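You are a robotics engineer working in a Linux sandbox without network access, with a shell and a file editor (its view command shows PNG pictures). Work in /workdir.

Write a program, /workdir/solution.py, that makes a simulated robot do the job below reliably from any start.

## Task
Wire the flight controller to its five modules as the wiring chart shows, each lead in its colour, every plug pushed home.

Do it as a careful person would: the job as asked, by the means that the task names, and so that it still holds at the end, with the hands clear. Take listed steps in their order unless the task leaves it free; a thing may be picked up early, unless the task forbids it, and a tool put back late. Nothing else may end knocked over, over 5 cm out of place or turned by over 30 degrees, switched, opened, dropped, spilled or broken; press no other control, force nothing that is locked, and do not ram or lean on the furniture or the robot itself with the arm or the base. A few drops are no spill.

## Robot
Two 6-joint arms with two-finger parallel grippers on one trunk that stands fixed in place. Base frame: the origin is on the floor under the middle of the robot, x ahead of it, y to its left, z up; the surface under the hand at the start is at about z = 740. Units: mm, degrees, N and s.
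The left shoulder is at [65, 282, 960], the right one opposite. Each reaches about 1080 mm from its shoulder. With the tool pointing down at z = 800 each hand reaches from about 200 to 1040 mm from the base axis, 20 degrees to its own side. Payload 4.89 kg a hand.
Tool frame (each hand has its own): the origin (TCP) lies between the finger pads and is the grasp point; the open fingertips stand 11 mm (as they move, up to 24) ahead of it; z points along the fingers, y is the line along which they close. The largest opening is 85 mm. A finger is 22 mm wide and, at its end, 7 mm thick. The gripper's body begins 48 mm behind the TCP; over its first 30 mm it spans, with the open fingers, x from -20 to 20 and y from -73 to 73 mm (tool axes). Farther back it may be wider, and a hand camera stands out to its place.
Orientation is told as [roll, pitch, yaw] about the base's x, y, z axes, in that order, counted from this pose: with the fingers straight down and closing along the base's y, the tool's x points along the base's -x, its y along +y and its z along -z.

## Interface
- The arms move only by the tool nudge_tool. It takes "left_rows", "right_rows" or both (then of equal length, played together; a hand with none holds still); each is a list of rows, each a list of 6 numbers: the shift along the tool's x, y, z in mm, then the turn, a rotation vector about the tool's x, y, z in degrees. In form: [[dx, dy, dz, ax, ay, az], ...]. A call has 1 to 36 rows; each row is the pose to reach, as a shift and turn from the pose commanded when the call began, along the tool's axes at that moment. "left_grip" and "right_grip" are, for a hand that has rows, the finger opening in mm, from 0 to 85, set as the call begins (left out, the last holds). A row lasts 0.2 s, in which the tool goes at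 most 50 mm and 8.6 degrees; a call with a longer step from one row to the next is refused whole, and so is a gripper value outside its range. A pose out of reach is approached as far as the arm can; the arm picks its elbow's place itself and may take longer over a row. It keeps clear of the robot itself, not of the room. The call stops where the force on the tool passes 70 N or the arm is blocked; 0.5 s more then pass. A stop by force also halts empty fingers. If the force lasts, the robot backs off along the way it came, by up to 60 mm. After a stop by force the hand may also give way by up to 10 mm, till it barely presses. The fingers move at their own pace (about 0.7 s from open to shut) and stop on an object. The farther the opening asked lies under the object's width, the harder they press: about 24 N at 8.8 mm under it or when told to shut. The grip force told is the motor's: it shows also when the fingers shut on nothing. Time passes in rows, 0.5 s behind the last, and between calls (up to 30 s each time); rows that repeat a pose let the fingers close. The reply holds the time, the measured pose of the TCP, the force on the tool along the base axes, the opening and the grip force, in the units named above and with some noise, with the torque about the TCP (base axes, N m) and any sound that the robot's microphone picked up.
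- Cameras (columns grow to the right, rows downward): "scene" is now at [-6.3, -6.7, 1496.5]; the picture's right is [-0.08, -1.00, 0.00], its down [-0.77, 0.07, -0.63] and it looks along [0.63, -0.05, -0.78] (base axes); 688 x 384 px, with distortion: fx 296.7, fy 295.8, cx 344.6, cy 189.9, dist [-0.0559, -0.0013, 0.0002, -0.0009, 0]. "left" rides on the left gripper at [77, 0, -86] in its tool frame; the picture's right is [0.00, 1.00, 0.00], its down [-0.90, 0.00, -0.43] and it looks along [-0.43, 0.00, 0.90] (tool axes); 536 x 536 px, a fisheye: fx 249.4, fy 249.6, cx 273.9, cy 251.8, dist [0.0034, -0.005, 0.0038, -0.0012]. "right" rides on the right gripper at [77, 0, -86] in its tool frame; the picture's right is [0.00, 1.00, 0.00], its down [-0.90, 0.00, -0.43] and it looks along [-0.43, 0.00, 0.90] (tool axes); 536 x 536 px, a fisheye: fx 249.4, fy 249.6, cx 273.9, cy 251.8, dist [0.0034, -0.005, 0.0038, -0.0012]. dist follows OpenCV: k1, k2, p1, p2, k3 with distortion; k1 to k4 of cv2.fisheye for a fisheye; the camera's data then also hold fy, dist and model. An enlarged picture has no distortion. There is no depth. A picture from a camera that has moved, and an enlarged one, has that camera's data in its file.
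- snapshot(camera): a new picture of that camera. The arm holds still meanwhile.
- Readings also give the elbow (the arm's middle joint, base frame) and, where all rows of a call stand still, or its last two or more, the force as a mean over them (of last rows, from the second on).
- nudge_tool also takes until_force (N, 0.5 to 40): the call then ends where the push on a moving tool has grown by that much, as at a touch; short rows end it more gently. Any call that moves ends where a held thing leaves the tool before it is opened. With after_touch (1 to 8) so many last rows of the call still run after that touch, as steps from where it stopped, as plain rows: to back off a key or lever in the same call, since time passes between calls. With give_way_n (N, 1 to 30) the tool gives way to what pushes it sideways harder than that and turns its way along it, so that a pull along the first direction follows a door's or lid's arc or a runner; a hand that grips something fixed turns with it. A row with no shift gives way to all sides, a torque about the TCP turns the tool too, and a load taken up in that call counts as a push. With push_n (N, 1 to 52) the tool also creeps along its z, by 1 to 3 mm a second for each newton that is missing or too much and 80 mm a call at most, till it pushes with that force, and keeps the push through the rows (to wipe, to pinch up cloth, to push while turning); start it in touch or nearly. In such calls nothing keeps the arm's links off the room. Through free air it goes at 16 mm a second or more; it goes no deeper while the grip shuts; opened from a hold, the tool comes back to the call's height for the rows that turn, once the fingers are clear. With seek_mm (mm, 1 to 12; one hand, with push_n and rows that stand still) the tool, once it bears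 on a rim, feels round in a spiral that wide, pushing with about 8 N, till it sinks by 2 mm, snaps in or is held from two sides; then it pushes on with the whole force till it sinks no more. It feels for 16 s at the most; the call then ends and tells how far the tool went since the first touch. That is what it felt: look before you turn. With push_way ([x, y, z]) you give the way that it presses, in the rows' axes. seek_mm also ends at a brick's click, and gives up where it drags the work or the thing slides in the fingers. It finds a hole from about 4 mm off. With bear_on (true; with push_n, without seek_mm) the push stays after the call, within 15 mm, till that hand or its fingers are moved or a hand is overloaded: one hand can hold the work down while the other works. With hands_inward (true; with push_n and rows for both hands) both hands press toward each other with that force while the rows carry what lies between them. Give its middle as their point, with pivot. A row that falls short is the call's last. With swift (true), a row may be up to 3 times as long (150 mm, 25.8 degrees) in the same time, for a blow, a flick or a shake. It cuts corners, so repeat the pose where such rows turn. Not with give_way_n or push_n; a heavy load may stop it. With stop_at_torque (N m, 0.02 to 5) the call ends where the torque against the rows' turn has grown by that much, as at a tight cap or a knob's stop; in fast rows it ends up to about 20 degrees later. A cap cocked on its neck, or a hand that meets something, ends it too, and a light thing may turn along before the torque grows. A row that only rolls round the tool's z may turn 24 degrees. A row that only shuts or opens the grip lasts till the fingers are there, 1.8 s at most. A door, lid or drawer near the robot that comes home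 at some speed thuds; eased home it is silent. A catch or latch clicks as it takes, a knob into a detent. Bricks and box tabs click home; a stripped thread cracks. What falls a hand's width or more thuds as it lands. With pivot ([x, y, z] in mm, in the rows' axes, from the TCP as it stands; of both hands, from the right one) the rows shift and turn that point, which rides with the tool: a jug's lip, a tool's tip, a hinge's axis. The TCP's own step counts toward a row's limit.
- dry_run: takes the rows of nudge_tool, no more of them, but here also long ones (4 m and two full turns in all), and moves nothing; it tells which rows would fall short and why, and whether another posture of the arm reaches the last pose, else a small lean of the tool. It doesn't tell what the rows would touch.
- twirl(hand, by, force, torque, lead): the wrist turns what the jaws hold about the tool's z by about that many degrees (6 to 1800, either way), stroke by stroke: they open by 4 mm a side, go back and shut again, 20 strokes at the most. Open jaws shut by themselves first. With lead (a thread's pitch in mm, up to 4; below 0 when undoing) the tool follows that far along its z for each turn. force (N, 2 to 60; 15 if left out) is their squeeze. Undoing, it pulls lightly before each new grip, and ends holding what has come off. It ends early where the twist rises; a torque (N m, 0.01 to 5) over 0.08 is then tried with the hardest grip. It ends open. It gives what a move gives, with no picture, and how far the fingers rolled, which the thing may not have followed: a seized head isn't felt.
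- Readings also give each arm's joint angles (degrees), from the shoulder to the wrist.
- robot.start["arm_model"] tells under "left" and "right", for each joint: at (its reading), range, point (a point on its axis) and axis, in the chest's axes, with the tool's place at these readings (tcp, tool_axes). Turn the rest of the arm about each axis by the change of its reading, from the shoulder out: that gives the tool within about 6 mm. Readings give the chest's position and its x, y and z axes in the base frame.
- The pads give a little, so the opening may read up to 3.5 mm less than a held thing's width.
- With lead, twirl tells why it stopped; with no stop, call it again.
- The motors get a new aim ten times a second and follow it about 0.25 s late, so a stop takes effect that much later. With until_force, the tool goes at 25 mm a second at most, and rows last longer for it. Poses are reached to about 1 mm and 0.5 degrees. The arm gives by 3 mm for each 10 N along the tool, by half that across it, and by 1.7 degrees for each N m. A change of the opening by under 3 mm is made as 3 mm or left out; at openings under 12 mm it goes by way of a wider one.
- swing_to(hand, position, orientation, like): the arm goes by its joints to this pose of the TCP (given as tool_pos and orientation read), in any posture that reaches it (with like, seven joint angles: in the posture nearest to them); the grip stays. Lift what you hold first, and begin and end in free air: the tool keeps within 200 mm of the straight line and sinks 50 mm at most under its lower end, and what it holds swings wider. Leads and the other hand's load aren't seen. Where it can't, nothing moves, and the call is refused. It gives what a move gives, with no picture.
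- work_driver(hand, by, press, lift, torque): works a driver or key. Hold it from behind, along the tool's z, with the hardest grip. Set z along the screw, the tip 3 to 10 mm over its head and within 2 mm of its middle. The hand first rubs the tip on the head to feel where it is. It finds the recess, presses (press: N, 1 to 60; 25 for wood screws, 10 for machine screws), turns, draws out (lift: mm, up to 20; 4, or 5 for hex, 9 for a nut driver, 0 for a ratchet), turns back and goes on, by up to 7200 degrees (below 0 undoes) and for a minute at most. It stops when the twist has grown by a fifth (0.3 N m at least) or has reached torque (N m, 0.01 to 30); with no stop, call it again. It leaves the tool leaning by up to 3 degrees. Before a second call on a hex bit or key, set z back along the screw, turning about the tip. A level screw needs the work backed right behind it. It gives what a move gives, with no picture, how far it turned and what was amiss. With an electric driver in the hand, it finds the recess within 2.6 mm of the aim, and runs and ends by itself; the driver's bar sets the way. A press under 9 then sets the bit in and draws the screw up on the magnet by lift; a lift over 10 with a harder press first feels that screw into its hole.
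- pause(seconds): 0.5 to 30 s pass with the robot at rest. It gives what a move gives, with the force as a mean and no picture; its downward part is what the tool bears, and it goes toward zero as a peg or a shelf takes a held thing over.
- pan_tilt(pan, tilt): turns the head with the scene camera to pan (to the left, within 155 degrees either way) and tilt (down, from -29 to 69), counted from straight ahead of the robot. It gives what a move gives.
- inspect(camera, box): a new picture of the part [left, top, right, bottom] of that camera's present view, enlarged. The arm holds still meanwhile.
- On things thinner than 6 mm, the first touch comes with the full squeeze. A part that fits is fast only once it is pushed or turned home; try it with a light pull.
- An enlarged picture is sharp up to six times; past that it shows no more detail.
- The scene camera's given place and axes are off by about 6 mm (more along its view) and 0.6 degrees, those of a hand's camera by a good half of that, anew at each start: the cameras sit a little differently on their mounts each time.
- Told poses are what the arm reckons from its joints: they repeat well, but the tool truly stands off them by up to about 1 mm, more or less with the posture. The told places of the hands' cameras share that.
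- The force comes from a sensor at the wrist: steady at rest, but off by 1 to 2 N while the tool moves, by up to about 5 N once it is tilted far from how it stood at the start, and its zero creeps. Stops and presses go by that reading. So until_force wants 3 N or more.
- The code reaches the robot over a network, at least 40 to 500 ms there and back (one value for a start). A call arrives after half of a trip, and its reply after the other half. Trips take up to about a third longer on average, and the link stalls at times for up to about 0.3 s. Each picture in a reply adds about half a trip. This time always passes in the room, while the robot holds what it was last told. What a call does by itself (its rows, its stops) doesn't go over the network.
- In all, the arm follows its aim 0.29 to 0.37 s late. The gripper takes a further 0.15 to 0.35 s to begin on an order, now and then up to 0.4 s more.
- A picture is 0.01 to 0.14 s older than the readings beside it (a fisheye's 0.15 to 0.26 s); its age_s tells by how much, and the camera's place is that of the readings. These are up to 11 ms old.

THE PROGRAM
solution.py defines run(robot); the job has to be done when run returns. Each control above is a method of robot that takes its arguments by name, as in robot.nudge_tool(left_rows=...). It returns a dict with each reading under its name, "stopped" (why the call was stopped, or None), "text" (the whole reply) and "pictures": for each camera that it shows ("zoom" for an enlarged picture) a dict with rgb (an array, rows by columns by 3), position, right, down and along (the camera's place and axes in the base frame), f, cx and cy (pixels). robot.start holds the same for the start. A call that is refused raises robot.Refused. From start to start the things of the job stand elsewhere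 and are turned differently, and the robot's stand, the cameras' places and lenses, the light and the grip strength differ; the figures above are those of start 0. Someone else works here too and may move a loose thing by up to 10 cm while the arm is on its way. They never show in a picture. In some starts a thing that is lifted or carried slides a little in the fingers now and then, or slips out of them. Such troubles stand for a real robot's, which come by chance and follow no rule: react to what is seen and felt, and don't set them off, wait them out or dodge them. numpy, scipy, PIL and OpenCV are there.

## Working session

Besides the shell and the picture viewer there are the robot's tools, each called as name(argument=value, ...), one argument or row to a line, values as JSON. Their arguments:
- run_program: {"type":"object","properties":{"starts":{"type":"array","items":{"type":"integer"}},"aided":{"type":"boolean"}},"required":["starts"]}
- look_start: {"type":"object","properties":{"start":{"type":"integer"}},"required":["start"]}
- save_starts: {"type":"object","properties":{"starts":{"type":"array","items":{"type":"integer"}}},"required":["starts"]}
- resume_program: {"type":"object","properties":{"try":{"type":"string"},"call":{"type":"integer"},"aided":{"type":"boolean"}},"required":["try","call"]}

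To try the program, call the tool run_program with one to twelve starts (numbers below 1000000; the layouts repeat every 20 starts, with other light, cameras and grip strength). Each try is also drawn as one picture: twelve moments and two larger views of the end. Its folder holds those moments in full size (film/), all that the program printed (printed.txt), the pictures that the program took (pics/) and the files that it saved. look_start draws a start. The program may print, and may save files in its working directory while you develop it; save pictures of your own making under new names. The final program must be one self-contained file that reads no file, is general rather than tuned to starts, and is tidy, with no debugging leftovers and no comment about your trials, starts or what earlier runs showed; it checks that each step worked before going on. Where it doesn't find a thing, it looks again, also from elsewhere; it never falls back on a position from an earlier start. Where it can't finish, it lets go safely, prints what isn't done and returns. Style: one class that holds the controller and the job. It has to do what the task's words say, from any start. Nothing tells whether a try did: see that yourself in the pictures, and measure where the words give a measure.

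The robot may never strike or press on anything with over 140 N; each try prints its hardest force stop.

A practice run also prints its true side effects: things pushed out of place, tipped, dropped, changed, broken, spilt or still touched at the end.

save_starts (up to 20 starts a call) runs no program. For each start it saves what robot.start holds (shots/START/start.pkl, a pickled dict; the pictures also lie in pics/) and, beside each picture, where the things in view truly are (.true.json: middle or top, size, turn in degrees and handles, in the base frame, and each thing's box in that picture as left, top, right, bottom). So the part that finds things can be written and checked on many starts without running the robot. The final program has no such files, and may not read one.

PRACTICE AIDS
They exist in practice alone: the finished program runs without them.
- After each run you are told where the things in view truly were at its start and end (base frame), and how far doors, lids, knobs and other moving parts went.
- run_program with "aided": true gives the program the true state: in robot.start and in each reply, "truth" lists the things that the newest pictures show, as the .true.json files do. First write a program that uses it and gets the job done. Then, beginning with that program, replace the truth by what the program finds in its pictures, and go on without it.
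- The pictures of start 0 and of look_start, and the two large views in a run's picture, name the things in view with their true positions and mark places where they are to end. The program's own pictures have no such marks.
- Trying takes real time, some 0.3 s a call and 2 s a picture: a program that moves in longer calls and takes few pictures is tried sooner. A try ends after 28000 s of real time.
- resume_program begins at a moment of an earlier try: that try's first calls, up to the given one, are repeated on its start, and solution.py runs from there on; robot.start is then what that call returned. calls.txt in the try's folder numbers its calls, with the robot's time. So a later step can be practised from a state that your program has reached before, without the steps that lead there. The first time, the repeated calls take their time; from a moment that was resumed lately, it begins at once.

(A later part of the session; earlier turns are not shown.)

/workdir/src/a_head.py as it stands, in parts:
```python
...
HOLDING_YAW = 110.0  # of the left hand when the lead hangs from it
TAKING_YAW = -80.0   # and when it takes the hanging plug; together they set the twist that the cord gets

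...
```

```bash
cd /workdir && cat src/o_find.py src/q_run.py src/w_main.py
```

```text
    # ------------------------------------------------------------ finding a lead

    def in_sight(self, view, places):
        """Which places on the table lie neither under nor behind the board or the chart."""
        ways = (view.position - places) / (view.position - places)[:, 2:]
        heights = np.r_[0:60:6, 60:270:30][:, None]
        return self.clearance(places[:, None] + heights * ways[:, None]).min(1) > 1

    def survey(self, colours, camera, x, y, half_x, half_y):
        """Looks over a part of the table; gives, by colour, the plugs that lie there and stretches of cord."""
        plugs, cords = {colour: [] for colour in colours}, {colour: [] for colour in colours}
        middle = [x, y, 7 - SOCKET_HEIGHT]
        if camera in SIDE and not self.show(camera, middle, -10, 0, 430):
            return plugs, cords
        grid = plan_grid(self.from_board(middle), self.yaw, half_x, half_y, 1.5)
        view = self.look(camera, grid[::20, ::20])
        self.park()
        image, seen = rectify(view, grid)
        bright = image.max(-1)
        on_table = seen & (cv2.blur(bare_table(image, seen).astype(np.float32), (31, 31)) > 0.45)
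        by_dark = cv2.erode(bright, np.ones((21, 21))) < 0.6 * cv2.blur(bright, (5, 5))
        likely = on_table & by_dark & (np.indices(seen.shape).sum(0) % 2 == 0)
        for colour in colours:
            painted = (colour_map(image, colour) * seen).astype(np.float32)
            if colour == "white":
                painted *= image.mean(-1) > 1.12 * cv2.medianBlur(image.mean(-1).astype(np.uint8), 51)
            places = grid[likely & (cv2.blur(painted, (5, 5)) > 0.55)]
            places = places[self.in_sight(view, places)]
            plugs[colour] = pair = best_pair(spot_plugs(view, colour, places) if len(places) else [])
            for plug in pair:
                plug.covered = len(pair) == 2 and not unbroken(painted, grid, pair)
                plug.clutter = clutter(view, plug.tip + 36 * plug.axis, plug.axis, PLUG_WIDTH)
            for cord in cord_stretches(painted * on_table, grid):
                cord.middle = on_level(view, project(view, cord.middle), self.table + 2)
                if self.in_sight(view, cord.middle[None])[0]:
                    cord.clutter = clutter(view, cord.middle, cord.way, 4.0)
                    cords[colour].append(cord)
        return plugs, cords

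    def times_tried(self, place):
        return sum(np.linalg.norm(place - other) < 12 for other in self.tried)

    def can_grasp(self, hand, pose):
        return min(self.clearance(finger_tips(pose)).min() - 1, self.room(hand, pose),
                   self.room(hand, raised(pose, 150))) > 0

    def table_grasp(self, hand, plug, style):
        """The pose in which a hand takes a lying plug in one of the ways of TABLE_GRASPS."""
        pitch, edge, along = style
        place = np.r_[(plug.tip + along * plug.axis)[:2], self.table + 1.0]
        return pose_with(np.array([edge, 0.0, FINGER_LENGTH]), place, [0.0, pitch, azimuth(plug.axis)])

    def plug_grasps(self, colour, pair):
        """The ways to take a lead by a plug, each with its cost: early in the order, on top and lying free is best."""
        for plug, hand, style in itertools.product(pair, SIDE, TABLE_GRASPS):
            pose, tries = self.table_grasp(hand, plug, style), self.times_tried(plug.tip)
            if tries < 2 and self.can_grasp(hand, pose):
                cost = (20 * list(self.wanted).index(colour) + 30 * max(plug.covered, min(5 * plug.clutter, 1))
                        + 10 * plug.clutter + 8 * tries + 12 * TABLE_GRASPS.index(style)
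                        + np.linalg.norm((pose[:3] - self.arms[hand].base)[:2]) / 100)
                yield SimpleNamespace(colour=colour, hand=hand, plug=plug, style=style, cost=cost,
                                      far_end=pair[0].tip if plug is pair[-1] else pair[-1].tip)

    def cord_grasps(self, colour, cords, pair):
        """The ways to take a lead by its cord, each with its cost: near a plug and lying free is best."""
        for cord, hand, turn in itertools.product(cords, SIDE, (0, 180)):
            yaw = (azimuth(cord.way) + turn + 180) % 360 - 180
            pose = np.r_[cord.middle[:2], self.table + FINGER_LENGTH + 0.5, 0.0, 0.0, yaw]
            if not self.times_tried(cord.middle) and self.can_grasp(hand, pose):
                from_plug = min([np.linalg.norm(cord.middle - plug.tip) for plug in pair], default=0.0)
                cost = (100 * cord.clutter + from_plug / 20 - min(self.clearance(cord.middle), 60) / 5 + abs(yaw) / 90
                        + np.linalg.norm((pose[:3] - self.arms[hand].base)[:2]) / 100)
                yield SimpleNamespace(colour=colour, hand=hand, cord=cord, pose=pose, cost=cost)

    def fetch_lead(self, colours):
        """Takes up the next lead by a plug; if no plug lies well, it first draws a lead out by its cord."""
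        plugs, cords = {colour: [] for colour in colours}, {colour: [] for colour in colours}
        for looks in SURVEYS:
            for look in looks:
                new_plugs, new_cords = self.survey(colours, *look)
                for colour in colours:
                    plugs[colour] = best_pair(plugs[colour] + new_plugs[colour])
                    cords[colour] += new_cords[colour]
            grasps = [grasp for colour in colours for grasp in self.plug_grasps(colour, plugs[colour])]
            if grasps:
                return self.pick_up(min(grasps, key=lambda grasp: grasp.cost))
        grasps = [grasp for colour in colours for grasp in self.cord_grasps(colour, cords[colour], plugs[colour])]
        if grasps:
            return self.draw_out(min(grasps, key=lambda grasp: grasp.cost))
        self.lead = colours[0]
        self.setbacks[self.lead] += 3
        raise RuntimeError("it lies nowhere that a hand can take it")

    # ------------------------------------------------------------ the job

    def ends_seated(self, colour):
        return [socket for socket in self.wanted[colour] if socket in self.seated]

    def check_plugs(self):
        """Sees whether each plug is still home, and takes out the first that is not."""
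        plugs = {socket: self.locate("scene", self.home(socket), "seated", colour)
                 for socket, colour in self.seated.items() if self.setbacks[colour] < PATIENCE}
        for socket in [socket for socket in plugs if plugs[socket] is None or plugs[socket].colour < 0.6]:
            hand = "left" if SOCKETS[socket, 1] > 0 else "right"
            for yaw in (0, -60 * SIDE[hand]):
                if self.show(hand, SOCKETS[socket], -20, yaw, 300):
                    plugs[socket] = self.locate(hand, self.home(socket), "seated", self.seated[socket]) or plugs[socket]
                    if plugs[socket] and plugs[socket].colour >= 0.6:
                        break
            self.park()
        for socket, plug in plugs.items():
            if self.off_home(plug, socket) > 2 * HOME_WITHIN if plug else socket in self.doubted:
                self.setbacks[self.seated[socket]] += 3
                return self.unplug(socket)
        self.doubted, self.checked = set(), True

    def step(self):
        """Does the next thing that the state of the job calls for; False when there is none."""
        self.park()
        to_do = [colour for colour in self.wanted
                 if len(self.ends_seated(colour)) < 2 and self.setbacks[colour] < PATIENCE]
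        begun = [socket for colour in to_do for socket in self.ends_seated(colour)]
        if self.held and (self.spoiled or self.lead not in to_do):
            self.lay_down(next(iter(self.spoiled or self.held)))
        elif len(self.held) == 1 and not self.ends_seated(self.lead):
            self.take_free_end(*self.held)
        elif self.held:
            self.plug_in_next()
        elif begun:
            self.unplug(begun[0])
        elif self.doubted or not (to_do or self.checked):
            self.check_plugs()
        elif to_do:
            self.fetch_lead([self.lead] if self.lead in to_do and self.setbacks[self.lead] < 4 else to_do)
        else:
            return False
        return True

    def run(self):
        busy = True
        while busy and self.setbacks[None] < 3 and max(self.setbacks.values()) < PATIENCE + 6:
            try:
                if not self.wanted:
                    self.set_up()
                busy = self.step()
            except (RuntimeError, self.robot.Refused) as trouble:
                print(f"{self.lead or 'no'} lead in work: {trouble}")
                self.setbacks[self.lead] += 1
                if self.setbacks[self.lead] % 4 == 0:
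                    self.spoiled = set(self.held)
        self.finish()

    def finish(self):
        """Leaves the hands empty and clear, and tells what is done."""
        try:
            for hand in list(self.held):
                self.set_fingers(hand, 30)
            self.park()
        except (RuntimeError, self.robot.Refused) as trouble:
            print("The hands are not clear:", trouble)
        undone = [colour for colour in COLOURS if list(self.seated.values()).count(colour) < 2]
        print("Not wired: " + ", ".join(undone) if undone else "All five leads are plugged in.")


def run(robot):
    Wiring(robot).run()
```

```bash
cd /workdir && cat src/p_job.py
```

```text
    # ------------------------------------------------------------ taking a lead

    def descend(self, hand, pose):
        """Lowers the open fingers to the table, feeling for anything under them."""
        self.glide({hand: raised(pose, 18)}, speed=120, grip=20)
        self.creep(hand, (pose - self.pose(hand))[:3], 20, guard=8)
        if self.pose(hand)[2] > pose[2] + 2.5:
            raise RuntimeError("the fingers came down on something")

    def pick_up(self, grasp):
        """Takes a plug off the table."""
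        hand, self.lead = grasp.hand, grasp.colour
        self.tried += 2 * [grasp.plug.tip]
        pose = self.table_grasp(hand, grasp.plug, grasp.style)
        self.glide({hand: [raised(pose, 220), raised(pose, 70)]}, grip=34)
        plug = self.locate(hand, grasp.plug, "lying")
        if plug is None:
            raise RuntimeError("the plug no longer lies where it was seen")
        pose = self.table_grasp(hand, plug, grasp.style)
        if not self.can_grasp(hand, pose):
            raise RuntimeError("there is no room for the fingers")
        self.descend(hand, pose)
        self.close_on(hand, plug)
        self.tried.pop()
        self.loose_end = grasp.far_end
        self.glide({hand: raised(pose, 60)}, speed=100)
        self.measure_grip(hand)

    def draw_out(self, grasp):
        """Takes a lead by its cord and lays it out before the board, where its plugs lie free."""
        hand, self.lead = grasp.hand, grasp.colour
        self.tried.append(grasp.cord.middle)
        self.setbacks[self.lead] += 1
        self.glide({hand: [raised(grasp.pose, 220), raised(grasp.pose, 70)]}, grip=28)
        self.descend(hand, grasp.pose)
        self.set_fingers(hand, 0)
        if self.gap(hand) < 1:
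            raise RuntimeError("the fingers did not close on the cord")
        self.glide({hand: raised(grasp.pose, 150)}, speed=80)
        angles = [0.0, 0.0, 90.0 * SIDE[hand]]
        self.glide({hand: [np.r_[place + 450 * UP, angles] for place in self.way_round(grasp.cord.middle)]}, speed=150)
        aside = self.front() + 150 * SIDE[hand] * heading(self.yaw + 90)
        self.glide({hand: [np.r_[self.front() + 150 * UP, angles], np.r_[aside + 35 * UP, angles]]}, speed=120)
        self.set_fingers(hand, 30)

    def front(self):
        """Where a lead changes hands: on the table before the board."""
        return self.from_board([-160.0, 0.0, -SOCKET_HEIGHT])

    def way_round(self, place):
        """Points on the table that lead from a place round the board to the front."""
        x, y, _ = self.on_board(place)
        wide = np.sign(y) * max(abs(y), 270) if x > -90 else y
        return [*self.from_board([[x, y, -SOCKET_HEIGHT], [x, wide, -SOCKET_HEIGHT], [-160, wide, -SOCKET_HEIGHT]]),
                self.front()]

    def hanging(self, hand, foot):
        """The pose in which the lead hangs from this hand with its free tip at foot."""
        yaw = HOLDING_YAW * SIDE[hand]
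        return carrying(self.held[hand], foot + HANG_DROP * UP - HANG_REACH * heading(yaw), yaw, 90.0)

    def carry_to_front(self, hand):
        """Lifts the lead right above its loose end, so that it hardly swings, and takes it to the front."""
        start, beside, bend, front = self.way_round(self.loose_end)
        x, y, _ = self.on_board(start)
        on_board = -70 < x < 160 and abs(y) < 180
        height = (200 if on_board else 50) * UP
        feet = [start + (bend - start) * share for share in np.linspace(0, 1, 21)]
        foot = next((foot for foot in feet if self.room(hand, self.hanging(hand, foot + height)) > 0), front)
        self.glide({hand: [raised(self.pose(hand), 100), self.hanging(hand, foot - 25 * UP)]}, speed=200)
        self.glide({hand: self.hanging(hand, foot + height)}, speed=50)
        places = [front] if on_board else self.way_round(foot)[1:]
        self.glide({hand: [self.hanging(hand, place + height) for place in places]}, speed=150)
        self.loose_end = front

    def hanging_grasp(self, hand, plug):
        yaw = TAKING_YAW * SIDE[hand]
        lean = np.clip(np.degrees(np.arctan2(plug.axis @ heading(yaw), plug.axis[2])), -10, 10)
        return pose_with(PAD_POINT, plug.tip + 30 * plug.axis, [0.0, UPRIGHT_PITCH + lean, yaw])

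    def still_lead(self, holder, plug):
        """Touches the hanging plug on the table till it no longer swings; gives it, or None if it does not show."""
        hand, still = OTHER[holder], None
        plug = self.locate(hand, plug, "swinging") or plug
        for _ in range(4):
            self.glide({holder: raised(self.pose(holder), self.table - 7 - plug.tip[2])}, speed=50)
            self.creep(holder, 14 * UP, 4)
            self.glide({holder: raised(self.pose(holder), 25)}, speed=30)
            guess = upright(np.r_[plug.tip[:2], self.table + 32])
            first = self.locate(hand, guess, "swinging")
            still = first and self.locate(hand, first, "hanging")
            if still and np.linalg.norm(still.tip - first.tip) < 3:
                break
            plug = first or guess
        return still

    def take_free_end(self, holder):
        """Hangs the lead before the board, where the other hand takes its lower plug."""
        hand, plug = OTHER[holder], upright(self.front() + 40 * UP)
        self.carry_to_front(holder)
        self.measure_grip(holder)
        self.glide({holder: self.hanging(holder, plug.tip), hand: drawn_back(self.hanging_grasp(hand, plug), 140)})
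        self.set_fingers(hand, 70)
        plug = self.still_lead(holder, plug)
        if plug is None:
            self.give_up_grip(holder, "its other plug does not hang free")
        self.glide({hand: drawn_back(self.hanging_grasp(hand, plug), 45)}, speed=150, grip=50)
        plug = self.locate(hand, plug, "hanging")
        if plug is None:
            raise RuntimeError("the hanging plug has moved")
        self.glide({hand: self.hanging_grasp(hand, plug)}, speed=80)
        self.close_on(hand, plug)
        self.measure_grip(hand)

    def lay_down(self, hand):
        """Puts this hand's plug on the table before the board; a hand that holds the other end comes along."""
        fixed = self.ends_seated(self.lead)
        goals = {}
        for holder in self.held:
            x, y = (-110, SOCKETS[fixed[0], 1]) if fixed else (-160, 100 * SIDE[holder])
            pose = np.r_[self.from_board([x, y, 55 - SOCKET_HEIGHT]), 0.0, -20.0, -80.0 * SIDE[holder]]
            goals[holder] = [raised(self.pose(holder), 120), raised(pose, 170), pose]
        self.glide(goals, speed=160)
        self.set_fingers(hand, 40)

    # ------------------------------------------------------------ plugging in

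    def room_at(self, hand, grip, socket, yaw):
        """The room that a hand has when it pushes its plug home; far below 0 if the fingertips would get there first."""
        pose = carrying(grip, self.home(socket).tip, yaw)
        if finger_tips(pose)[:, 2].min() < self.origin[2] + 1:
            return -100.0
        return min(self.room(hand, pose, socket), self.room(hand, raised(pose, 190))) + 4

    def way_in(self, hand, grip, socket):
        """The best yaw for a hand at a socket, and its merit: ports from the front, modules from the hand's side."""
        port = socket < len(PORTS)
        ways = []
        for turn in np.arange(-60.0, 61.0, 10.0):
            yaw = self.yaw + turn - (0 if port else 60 * SIDE[hand])
            room = self.room_at(hand, grip, socket, yaw)
            cords = self.room_from_cords(carrying(grip, self.home(socket).tip, yaw), socket)
            merit = (min(room, 9) + min(cords, 15) / 4 - abs(turn) / 10
                     + (0 if port else 2 * np.sign(SOCKETS[socket, 1] * SIDE[hand]))
                     - sum(6 for other, tried in self.awkward if other == socket and abs(tried - yaw) < 25))
            ways.append(SimpleNamespace(hand=hand, socket=socket, yaw=yaw, fits=room > 0,
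                                        merit=merit if room > 0 else -99))
        return max(ways, key=lambda way: way.merit)

    def plug_in_next(self):
        """Shares the lead's open sockets out between the hands and plugs in the lower plug."""
        hands = sorted(self.held, key=lambda hand: self.pose(hand)[2])
        sockets = [socket for socket in self.wanted[self.lead] if socket not in self.seated]
        plans = [[self.way_in(hand, self.held[hand], socket) for hand, socket in zip(hands, order)]
                 for order in itertools.permutations(sockets)]
        plan = max(plans, key=lambda ways: sum(way.merit for way in ways))
        for way in plan:
            if not way.fits:
                self.give_up_grip(way.hand, "a plug sits too askew in the fingers")
        self.plug_in(plan[0].hand, plan[0].socket, plan[0].yaw)

    def bring(self, hand, tips, yaw, speed):
        """Takes the held plug, upright, along these places; the other hand keeps the cord slack above it."""
        goals = {hand: [carrying(self.held[hand], tip, yaw) for tip in tips]}
        other = OTHER[hand]
        if other in self.held:
            above = [tip + [0, 30 * SIDE[other], np.interp(tip[2] - self.origin[2], [0, 150], [270, 200])]
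                     for tip in tips]
            goals[other] = [carrying(self.held[other], tip, HOLDING_YAW * SIDE[other], 90.0) for tip in above]
        self.glide(goals, speed=speed)

    def plug_in(self, hand, socket, yaw):
        """Brings the held plug over a socket, aims it by the camera, pushes it home and lets go."""
        hole, tip = self.from_board(SOCKETS[socket]), self.held_plug(hand).tip
        entry = hole + 150 * UP - 40 * heading(yaw)
        lift = [np.r_[tip[:2], entry[2] + 60]] if tip[2] < entry[2] else []
        self.bring(hand, lift + [entry + 30 * UP, entry], yaw, 220)
        self.bring(hand, [hole + 14 * UP - 30 * heading(yaw), hole + 14 * UP], yaw, 110)
        for along, across in ((0, 0), (0, 0), (3, 0), (-3, 0), (0, 2.5), (0, -2.5)):
            if not self.measure_grip(hand):
                self.give_up_grip(hand, "the plug does not show in the fingers")
            if self.room_at(hand, self.held[hand], socket, yaw) <= 0:
                raise RuntimeError("the plug has turned in the fingers")
            aim = hole + along * heading(yaw) + across * heading(yaw + 90)
            self.glide({hand: carrying(self.held[hand], aim + 4 * UP, yaw)}, speed=40)
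            if self.push_home(hand):
                self.seated[socket], self.checked = self.lead, False
                return self.let_go(hand, socket)
            self.glide({hand: carrying(self.held[hand], hole + 14 * UP, yaw)}, speed=40)
        self.awkward.append((socket, yaw))
        raise RuntimeError("the plug does not go in")

    def push_home(self, hand):
        """Feels whether the pin enters the hole, and then pushes step by step till the plug snaps in."""
        free = self.force(hand)[2]
        self.creep(hand, -9 * UP, 15)
        snapped = self.heard("snap")
        for _ in range(6):
            height, push = self.pose(hand)[2], self.force(hand)[2] - free
            if snapped or push > 21:
                break
            self.creep(hand, -3 * UP, 15)
            snapped = self.heard("snap")
            if height - self.pose(hand)[2] < 0.5 and push > 8:
                break
        self.creep(hand, max(self.force(hand)[2] - free - 4, 0) / 2.4 * UP, 15)
        return snapped

    def off_home(self, plug, socket):
        """How far a plug stands proud of its socket; two degrees of lean count as a millimetre."""
        return plug.tip[2] - self.home(socket).tip[2] + np.degrees(np.arccos(plug.axis[2])) / 2

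    def let_go(self, hand, socket):
        """Opens the fingers a little, draws the hand out the way it came and sees whether the plug is home."""
        pose = self.pose(hand)
        self.set_fingers(hand, 22)
        self.creep(hand, -50 * axes_of(pose)[:, 2], 25, guard=5)
        plug = self.locate(hand, self.home(socket), "seated")
        if plug and self.off_home(plug, socket) > HOME_WITHIN:
            self.awkward.append((socket, pose[5]))
            self.pull_out(hand, socket, pose)
            raise RuntimeError("the plug did not go right home")
        self.creep(hand, 100 * UP - 25 * heading(pose[5]), 25, guard=5)

    def unplug(self, socket):
        """Takes a plug out of its socket again."""
        self.lead = self.seated[socket]
        way = max((self.way_in(hand, UPRIGHT_GRIP, socket) for hand in SIDE), key=lambda way: way.merit)
        pose = carrying(UPRIGHT_GRIP, self.home(socket).tip, way.yaw)
        near = drawn_back(pose, 50)
        above = shifted(near, 100 * UP - 25 * heading(way.yaw))
        self.glide({way.hand: [raised(above, 120), above]}, grip=24)
        self.glide({way.hand: near}, speed=80)
        self.awkward.append((socket, way.yaw))
        self.pull_out(way.hand, socket, pose)
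        self.awkward.pop()

    def pull_out(self, hand, socket, pose):
        """Goes straight in to a pose at a seated plug, takes the plug and draws it out."""
        if not self.creep(hand, (pose - self.pose(hand))[:3], 25, guard=8):
            raise RuntimeError("something is in the way of the fingers")
        self.set_fingers(hand, 0)
        if self.gap(hand) > PLUG_WIDTH + 2.5:
            raise RuntimeError("the fingers have more than the plug between them")
        del self.seated[socket]
        doubted = self.doubted = self.doubted - {socket}
        if self.gap(hand) < 0.8 * PLUG_WIDTH:
            self.loose_end = self.home(socket).tip
            raise RuntimeError("a plug has left its socket")
        self.hold(hand, self.home(socket))
        self.creep(hand, 30 * UP, 15)
        self.doubted = doubted
        self.measure_grip(hand)
```

```bash
cd /workdir && cat src/c_board.py src/c_chart.py && cat src/x_dev.py src/y_dev.py mkstate.py dev.py
```

```text
# ---------------------------------------------------------------- the board

def find_board(view, centre, yaws, half_x, half_y, step):
    """Looks for the pattern of ten sockets; gives the board's origin, its yaw and the match (0 to 1)."""
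    grid = plan_grid(centre, 0, half_x + 150, half_y + 190, step)
    image, seen = rectify(view, grid)
    n = int(11.5 / step)
    r = np.hypot(*np.mgrid[-n:n + 1, -n:n + 1]) * step
    ring = cv2.GaussianBlur(((r > 3.2) & (r < SOCKET_RADIUS)).astype(np.float32), (0, 0), 0.7)
    grey = np.log(image[..., 0] + 20)
    match = cv2.matchTemplate(cv2.copyMakeBorder(grey, n, n, n, n, cv2.BORDER_REPLICATE), ring,
                              cv2.TM_CCOEFF_NORMED)
    match = cv2.dilate(np.maximum(match, 0) * seen, np.ones((3, 3))).astype(np.float32)
    match = cv2.GaussianBlur(match, (0, 0), 0.8)
    best = (None, 0.0, 0.0)
    for yaw in yaws:
        total = np.zeros_like(match)
        for x, y, _ in SOCKETS @ turn_z(yaw).T / step:
            total += cv2.warpAffine(match, np.float32([[1, 0, y], [0, 1, x]]), match.shape[::-1])
        peak = np.unravel_index(total.argmax(), total.shape)
        if total[peak] / len(SOCKETS) > best[2]:
            best = (grid[peak], float(yaw), float(total[peak]) / len(SOCKETS))
    return best


def socket_rim(view, centre, reach=3.0):
    """Fits the bright ring of a socket near centre; gives its middle, or None."""
    grey = cv2.GaussianBlur(view.rgb[..., 0].astype(np.float32), (0, 0), 0.7)
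    angles = np.linspace(0, 2 * np.pi, 48, endpoint=False)
    spokes = np.c_[np.cos(angles), np.sin(angles), 0 * angles]
    steps = np.linspace(-reach, reach, 25)
    shifts = np.array([[x, y, 0.0] for x in steps for y in steps])
    inner, outer = (sample(grey, project(view, centre + shifts[:, None] + (SOCKET_RADIUS + d) * spokes))
                    for d in (-0.7, 0.7))
    centre = centre + shifts[np.clip(np.log((inner + 20) / (outer + 20)), -0.3, 0.6).mean(1).argmax()]
    radius = SOCKET_RADIUS
    for width in (1.2, 0.8):
        radii = radius + np.linspace(-width, width, 33)
        pixels = project(view, centre + radii[:, None, None] * spokes)
        profile = sample(grey, pixels)
        fall = np.maximum(profile[:-1] - profile[1:], 0) ** 2 + 1e-9
        found = (fall * (radii[:-1, None] + radii[1:, None]) / 2).sum(0) / fall.sum(0)
        good = in_picture(view, pixels).all(0) & (profile[0] + 20 > 1.15 * (profile[-1] + 20))
        terms = np.c_[spokes[:, :2], np.ones(len(spokes))]
        for limit in (0.6, 0.35, 0.25):
            if good.sum() < 28:
                return None
            fit = np.linalg.lstsq(terms[good], found[good], rcond=None)[0]
            good &= np.abs(terms @ fit - found) < limit
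        centre, radius = centre + [fit[0], fit[1], 0], fit[2]
    if good.sum() < 28 or abs(radius - SOCKET_RADIUS) > 0.9:
        return None
    return centre


def adjust(sightings, origin, yaw):
    """Fits the board's origin and yaw and each camera's mount error to the sockets seen in several pictures."""
    cameras = ["scene", "left", "right"]
    spread = np.array([[6, 6, 9, 0.6, 0.6, 0.6]] + 2 * [[3.5, 3.5, 5, 0.35, 0.35, 0.35]]
                      + len(sightings) * [[0.4, 0.4, 0.4, 0.05, 0.05, 0.05]])

    def misfit(x):
        errors, sockets, rest = x[4:].reshape(-1, 6), x[:3] + SOCKETS @ turn_z(x[3]).T, []
        for sighting, own in zip(sightings, errors[3:]):
            view = make_view(sighting.view.picture, errors[cameras.index(sighting.camera)] + own)
            points = sockets[sighting.sockets]
            scale = np.linalg.norm(points - view.position, axis=1, keepdims=True) / view.focal
            rest.append(((project(view, points) - sighting.pixels) * scale / 0.08).ravel())
        return np.concatenate(rest + [(errors / spread).ravel()])

    x = least_squares(misfit, np.r_[origin, yaw, np.zeros(spread.size)], max_nfev=12).x
    return x[:3], x[3], dict(zip(cameras, x[4:].reshape(-1, 6)))



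# ---------------------------------------------------------------- the chart

def lettering(image):
    """The light writing in a dark patch, cut out and brought to one size and contrast."""
    grey = image[..., 0]
    x, y, width, height = cv2.boundingRect((grey > (grey.min() + grey.max()) / 2).astype(np.uint8))
    word = cv2.GaussianBlur(cv2.resize(grey[y:y + height + 1, x:x + width + 1], (64, 20)), (0, 0), 1.0)
    return unit((word - word.mean()).ravel())


def board_lettering(view, sockets, yaw):
    """The number or name that stands before each socket."""
    sizes = len(PORTS) * [(11.0, 12.0)] + len(MODULES) * [(8.0, 24.0)]
    return np.array([lettering(rectify(view, plan_grid(socket - 22 * heading(yaw), yaw, *size, 0.4))[0])
                     for socket, size in zip(sockets, sizes)])


def chart_frame(image):
    """The mapping from the chart's own plane into a picture of about 1 mm a pixel, found from its dark boxes."""
    bright = image.max(-1)
    light = (bright > 0.55 * np.percentile(bright, 90)).astype(np.uint8)
    _, labels, stats, _ = cv2.connectedComponentsWithStats(light, connectivity=4)
    solid = ((light == 0) | (stats[labels, cv2.CC_STAT_AREA] < 700)).astype(np.uint8)
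    found = []
    for narrowest, widest in ((21, 75), (61, 170)):
        opened = cv2.morphologyEx(solid, cv2.MORPH_OPEN, np.ones((17, narrowest)))
        count, labels, stats, centres = cv2.connectedComponentsWithStats(opened)
        found += sorted((centres[i] for i in range(1, count) if stats[i, cv2.CC_STAT_WIDTH] < widest
                         and stats[i, cv2.CC_STAT_AREA] > 45 * narrowest and light[labels == i].mean() > 0.12),
                        key=lambda centre: centre[1])[:len(PORTS)]
    if len(found) < len(CHART_CELLS):
        return None
    frame = cv2.findHomography(CHART_CELLS, np.array(found))[0]
    if frame is None or np.abs(cv2.perspectiveTransform(CHART_CELLS[None], frame) - found).max() > 4:
        return None
    return frame


def read_chart(view, plane, names):
    """Each colour's two sockets, and the ends of the chart's lower edge; plane is a grid near the chart's face."""
    frame = chart_frame(rectify(view, plane)[0])
    if frame is None:
        return None

    def places(spots):
        return sample(plane.astype(np.float32), cv2.perspectiveTransform(spots, frame))

    def patch(centre, half_width, half_height):
        spots = np.stack(np.meshgrid(np.arange(-half_width, half_width, 0.5),
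                                     np.arange(-half_height, half_height, 0.5)), -1)
        return rectify(view, places(centre + spots))[0]

    rows = len(PORTS)
    words = np.array([lettering(patch(cell, 17 if i < rows else 50, 15)) for i, cell in enumerate(CHART_CELLS)])
    bands = np.array([chroma(np.median(patch(cell + [115, 8], 60, 3), axis=(0, 1))) for cell in CHART_CELLS[:rows]])
    hues = [unit(np.c_[tints, np.full(rows, 0.3)]) for tints in (bands, list(COLOURS.values()))]
    misfits = [1 - words[:rows] @ names[:rows].T, 1 - words[rows:] @ names[rows:].T, 1 - hues[0] @ hues[1].T]
    ports, modules, colours = picks = [linear_sum_assignment(misfit)[1] for misfit in misfits]
    if max(misfit[range(rows), pick].max() for misfit, pick in zip(misfits, picks)) > 0.3:
        return None
    return SimpleNamespace(
        wanted={list(COLOURS)[c]: (int(p), rows + int(m)) for p, m, c in zip(ports, modules, colours)},
        edge=on_level(view, project(view, places(CHART_EDGE[None])[0]), TABLE_HEIGHT))

import pickle, time
np.set_printoptions(precision=1, suppress=True, linewidth=200)
LOG = open('log.txt', 'w')
def log(*a): print(*a, file=LOG, flush=True)
class Spy:
    def __init__(s, robot): s.r = robot; s.start = robot.start; s.Refused = robot.Refused; s.truth = []; s.t = 0; s.n = 0
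    def __getattr__(s, name):
        def call(**k):
            r = getattr(s.r, name)(**k); s.n += 1
            if r.get('truth') is not None and r.get('pictures'): s.truth = r['truth']
            if name == 'nudge_tool':
                import inspect as I
                who = '<'.join(f.function for f in I.stack()[3:5])
                s.t = r['t']
                extra = [l for l in r['text'].split('\n') if l and not l.startswith(('t:', 'left_', 'right_', 'chest', 'head pan', 'left joints', 'right joints'))]
                for h in SIDE:
                    if h + '_rows' in k:
                        log('%6.1f' % r['t'], who, h[0], len(k[h + '_rows']), np.array(r[h + '_tool_pos']), np.array(r[h + '_orientation']), 'F', np.array(r[h + '_wrist_force']), 'gap', r[h + '_finger_gap'], [e[:60] for e in extra] or '')
            return r
        return call
def record(view, **k):
    p = dict(view.picture); p['rgb'] = cv2.imencode('.png', p['rgb'])[1]
    with open('rec.pkl', 'ab') as f: pickle.dump(dict(picture=p, **k), f)

class Dev(Wiring):
    def look(self, camera, points):
        self.view = super().look(camera, points); return self.view
    def rec(self, **k):
        record(self.view, origin=self.origin, yaw=self.yaw, t=self.robot.t, **k)
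    def locate(self, camera, guess, kind, colour=None):
        p = super().locate(camera, guess, kind, colour)
        self.rec(camera=camera, error=self.error[camera], guess=guess, kind=kind, colour=colour or self.lead, fit=p, pose=self.pose(camera) if camera in SIDE else None)
        log('   look', kind, camera, colour or self.lead, p and ('col %.2f out %.2f' % (p.colour, p.outline), 'off', p.tip - guess.tip, 'turn %.1f' % np.degrees(np.arccos(min(1, p.axis @ guess.axis)))))
        return p
    def survey(self, colours, camera, *a):
        P, C = super().survey(colours, camera, *a)
        self.rec(camera=camera, error=self.error[camera], kind='survey', plugs=P, args=a)
        log('   survey', camera, a[:2], [(c, self.on_board(p.tip)[:2].round(), round(azimuth(p.axis)), 'c' * p.covered, round(p.clutter, 2)) for c in P for p in P[c]])
        return P, C
    def step(self):
        log('STEP', self.robot.n, self.lead, list(self.held), sorted(self.seated))
        d = {k: v for k, v in self.__dict__.items() if k not in ('robot', 'view')}
        d['wide'] = {c: dict(p, rgb=p['rgb'].shape) for c, p in d['wide'].items()}; d['reading'] = {k: v for k, v in d['reading'].items() if k not in ('pictures', 'truth')}
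        with open('states.pkl', 'ab') as f: pickle.dump((self.robot.n, d), f)
        try: return super().step()
        except (RuntimeError, self.robot.Refused) as e:
            log('!!!', repr(e))
            try:
                self.look('scene', self.from_board(corners(np.array([0, 0, 150]), [250, 400, 190])))
                self.rec(camera='scene', error=self.error['scene'], kind='trouble', what=str(e))
            finally: raise
    def finish(self):
        super().finish()
        self.look('scene', self.from_board(corners(np.array([30, 0, 50]), [120, 250, 90])))
        self.rec(kind='final', camera='scene', error=self.error['scene']); print(round(self.robot.t))
STATE = None; CLASS = Dev
def run(robot):
    if STATE is None: return CLASS(Spy(robot)).run()
    import base64, zlib
    w = CLASS.__new__(CLASS); w.robot = Spy(robot); w.robot.n, d = pickle.loads(zlib.decompress(base64.b64decode(STATE))); w.__dict__.update(d)
    for p in w.wide.values(): p['rgb'] = np.zeros(p['rgb'], np.uint8)
    w.run()
# python3 mkstate.py 016_start41 123  -> src/z_state.py ; then ./build.sh src/x_dev.py src/y_dev.py src/z_state.py
import sys,pickle,base64,zlib
f=open('runs/'+sys.argv[1]+'/states.pkl','rb')
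while True:
    n,d=pickle.load(f)
    if n==int(sys.argv[2]): break
open('src/z_state.py','w').write('STATE = %r\n'%base64.b64encode(zlib.compress(pickle.dumps((n,d)))).decode())
import glob,pickle,json,sys,time
exec(compile(''.join(open(f).read() for f in sorted(glob.glob('src/[a-w]_*.py'))),'all.py','exec'))
from sheet import sheet
def load(r): return pickle.load(open(glob.glob('runs/'+r)[0]+'/out.pkl','rb'))
np.set_printoptions(precision=2,suppress=True,linewidth=160)
def recs(pattern,kinds=None):
    out=[]
    for d in sorted(glob.glob('runs/'+pattern)):
        try: f=open(d+'/rec.pkl','rb')
        except FileNotFoundError: continue
        i=0
        while True:
            try: r=pickle.load(f)
            except EOFError: break
            r['id']=d.split('/')[1].replace('start','')+':%d'%i; i+=1
            if kinds is None or r['kind'] in kinds: out.append(r)
    return out
def V(r):
    p=dict(r['picture']); p['rgb']=cv2.imdecode(p['rgb'],1); return make_view(p,r['error'])
```

```bash
cd /workdir && cat fits.py tr.py && cat src/z_exp.py src/z_lay.py
```

```text
exec(open('dev.py').read())
# python3 fits.py run i,j,k|a:b [size] [cols] -> looks with fit (green) and guess (red)
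R=recs(sys.argv[1]); idx=range(*map(int,sys.argv[2].split(':'))) if ':' in sys.argv[2] else map(int,sys.argv[2].split(','))
size=int(sys.argv[3]) if len(sys.argv)>3 else 300
ims=[];L=[]
for i in idx:
    r=R[i]
    if 'fit' not in r: continue
    v=V(r); im=v.rgb.copy()
    g=project(v,[r['guess'].tip,r['guess'].tip+46*r['guess'].axis]).astype(np.int32); cv2.polylines(im,[g],False,(255,0,0),1)
    if r['fit']:
        for l in plug_pixels(v,r['fit'].tip[None],r['fit'].axis[None],PLUG.lines)[0]: cv2.polylines(im,[(l*16).astype(np.int32)],False,(0,255,0),1,cv2.LINE_AA,4)
    ims.append(cv2.resize(im,(size,size),interpolation=cv2.INTER_AREA)); L.append('%d %s '%(i,r['kind'][:5])+('%.2f %.2f'%(r['fit'].colour,r['fit'].outline) if r['fit'] else 'None'))
sheet(ims,cols=int(sys.argv[4]) if len(sys.argv)>4 else 1500//size,labels=L)
exec(open('dev.py').read())
R=[r for p in sys.argv[1].split(',') for r in recs(p,sys.argv[2].split(','))]
if len(sys.argv)>3: R=eval('R['+sys.argv[3]+']') if ':' in sys.argv[3] else [R[int(i)] for i in sys.argv[3].split(',')]
sheet([V(r).rgb for r in R],cols=2 if R[0]['camera']=='scene' else 3,labels=[r['id']+' t%d '%r['t']+r.get('what',r['kind'])[:40] for r in R],scale=float(sys.argv[4]) if len(sys.argv)>4 else 1)

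class Exp(Dev):
    def pick_up(self, grasp):
        global TAKING_YAW
        if not self.tried:
            n = layout_of(grasp.plug.tip + 23 * grasp.plug.axis)
            TAKING_YAW = [-65.0, -50.0, -35.0, -20.0][n % 4]; print('taking', TAKING_YAW)
        super().pick_up(grasp)
CLASS = Exp

LAYOUTS = {0: [[475.0, -291.0], [514.0, -311.0]], 1: [[648.0, -236.0], [681.0, -256.0]], 2: [[404.0, -209.0], [439.0, -183.0]], 3: [[614.0, -149.0], [658.0, -143.0]], 4: [[502.0, -211.0], [544.0, -225.0]], 5: [[597.0, -193.0], [639.0, -207.0]], 6: [[499.0, -224.0], [543.0, -223.0]], 7: [[549.0, -252.0], [591.0, -265.0]], 8: [[542.0, -99.0], [586.0, -94.0]], 9: [[533.0, -105.0], [577.0, -104.0]], 10: [[511.0, -237.0], [554.0, -249.0]], 11: [[464.0, -307.0], [508.0, -316.0]], 12: [[701.0, -316.0], [740.0, -336.0]], 13: [[581.0, -131.0], [621.0, -113.0]], 14: [[590.0, -183.0], [632.0, -171.0]], 15: [[565.0, -152.0], [604.0, -131.0]], 16: [[483.0, -193.0], [526.0, -204.0]], 17: [[673.0, -193.0], [716.0, -202.0]], 18: [[601.0, -388.0], [644.0, -382.0]], 19: [[540.0, -80.0], [583.0, -73.0]]}
def layout_of(tip):
    return min(LAYOUTS, key=lambda n: min([np.linalg.norm(np.array(p) - tip[:2]) for p in LAYOUTS[n]] or [999]))
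```

View /workdir/start0/pics/000_scene.png

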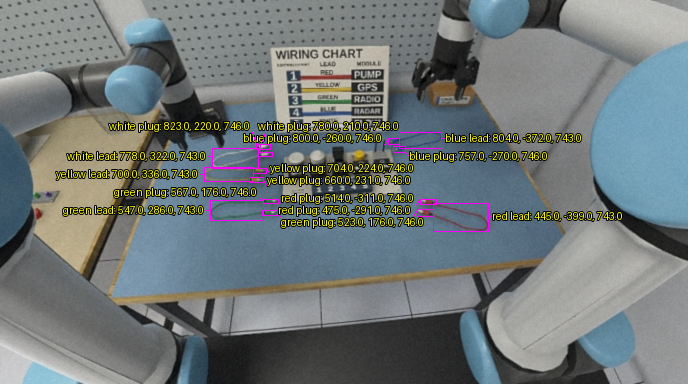

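```bash
cd /workdir && ls runs | tail -40 | tr '\n' ' ' && ls runs/018_start103 && for d in runs/01[5-8]_*; do echo "$d: $(grep -c '!!!' $d/log.txt) $(grep '!!!' $d/log.txt | sed 's/!!! RuntimeError//' | cut -c3-40 | sort | uniq -c | tr -s ' ' | tr '\n' ';')"; done
```

```text
014_start28 014_start31 014_start33 014_start34 015_start41 015_start43 015_start45 015_start48 015_start49 015_start56 016_start60 016_start63 016_start67 016_start69 016_start71 016_start76 017_start81 017_start82 017_start84 017_start86 017_start90 017_start92 017_start93 017_start94 017_start95 017_start97 017_start98 017_start99 018_start100 018_start101 018_start102 018_start103 018_start108 018_start109 018_start110 018_start111 018_start112 018_start113 018_start114 018_start115 calls.txt
film
film.png
log.txt
pics
printed.txt
rec.pkl
solution.py
states.pkl
runs/015_start41: 1  1 the plug has turned in the fingers');
runs/015_start43: 10  9 a move fell short'); 1 a plug slipped out of the fingers');
runs/015_start45: 1  1 a plug slipped out of the fingers');
runs/015_start48: 2  2 the fingers came down on something');
runs/015_start49: 1  1 a plug slipped out of the fingers');
runs/015_start56: 0 
runs/016_start60: 0 
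runs/016_start63: 0 
runs/016_start67: 0 
runs/016_start69: 0 
runs/016_start71: 1  1 a plug sits too askew in the fingers');
runs/016_start76: 0 
runs/017_start81: 0 
runs/017_start82: 0 
runs/017_start84: 1  1 a plug slipped out of the fingers');
runs/017_start86: 1  1 a plug slipped out of the fingers');
runs/017_start90: 5  5 the fingers came down on something');
runs/017_start92: 4  4 the fingers came down on something');
runs/017_start93: 0 
runs/017_start94: 7  1 a move was stopped: stopped in row 15 ; 4 the fingers came down on something'); 2 the plug no longer lies where it was s;
runs/017_start95: 0 
runs/017_start97: 0 
runs/017_start98: 0 
runs/017_start99: 0 
runs/018_start100: 0 
runs/018_start101: 1  1 a plug slipped out of the fingers');
runs/018_start102: 1  1 a plug slipped out of the fingers');
runs/018_start103: 16  4 a move fell short'); 1 a move was stopped: stopped in row 9 (; 3 a plug slipped out of the fingers'); 3 its other plug does not hang free'); 3 the hanging plug has moved'); 1 the plug does not show in the fingers'; 1 the plug no longer lies where it was s;
runs/018_start108: 5  5 the fingers came down on something');
runs/018_start109: 4  4 a plug slipped out of the fingers');
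runs/018_start110: 6  2 a plug slipped out of the fingers'); 2 the fingers came down on something'); 1 the fingers did not close on the plug'; 1 the plug does not show in the fingers';
runs/018_start111: 1  1 its other plug does not hang free');
runs/018_start112: 0 
runs/018_start113: 0 
runs/018_start114: 0 
runs/018_start115: 1  1 a plug slipped out of the fingers');
```

```bash
cd /workdir && sed -i 's/^TAKING_YAW = -80.0 /TAKING_YAW = -58.0 /' src/a_head.py && grep -n TAKING_YAW src/a_head.py && ls runs/018_start103/pics | head -24 && cat runs/018_start103/pics/$(ls runs/018_start103/pics | grep json | sed -n 4p) && nproc && cat sheet.py
```

```text
48:TAKING_YAW = -58.0   # and when it takes the hanging plug; together they set the twist that the cord gets
000_left.json
000_left.png
000_right.json
000_right.png
000_scene.json
000_scene.png
002_zoom.json
002_zoom.png
003_zoom.json
003_zoom.png
007_zoom.json
007_zoom.png
010_zoom.json
010_zoom.png
012_zoom.json
012_zoom.png
018_zoom.json
018_zoom.png
021_zoom.json
021_zoom.png
023_zoom.json
023_zoom.png
027_zoom.json
027_zoom.png
{"position": [-1.3, 5.7, 1502.7], "right": [0.0673, -0.9977, 0.0], "down": [-0.7196, -0.0485, -0.6927], "along": [0.6911, 0.0466, -0.7213], "f": 656.8, "cx": 309.3, "cy": 157.2, "age_s": 0.1}2
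import sys,pickle,cv2,numpy as np
def sheet(ims,path='v/a.png',cols=3,scale=1.0,labels=None):
    H=max(i.shape[0] for i in ims);W=max(i.shape[1] for i in ims)
    cols=min(cols,len(ims))
    rows=(len(ims)+cols-1)//cols; S=np.zeros((rows*H,cols*W,3),np.uint8)
    for k,i in enumerate(ims):
        if i.ndim==2: i=np.dstack([i]*3)
        i=np.ascontiguousarray(i).copy()
        if labels: cv2.putText(i,str(labels[k]),(4,16),0,0.55,(255,0,255),1,cv2.LINE_AA)
        S[k//cols*H:k//cols*H+i.shape[0],k%cols*W:k%cols*W+i.shape[1]]=i
    if scale!=1: S=cv2.resize(S,None,fx=scale,fy=scale,interpolation=cv2.INTER_AREA)
    cv2.imwrite(path,S[...,::-1])
if __name__=='__main__':
    o=pickle.load(open(sys.argv[1]+'/out.pkl','rb'))
    ks=sys.argv[4:] or list(o)
    sheet([o[k]['rgb'] for k in ks],cols=int(sys.argv[2]),scale=float(sys.argv[3]),labels=ks)
```

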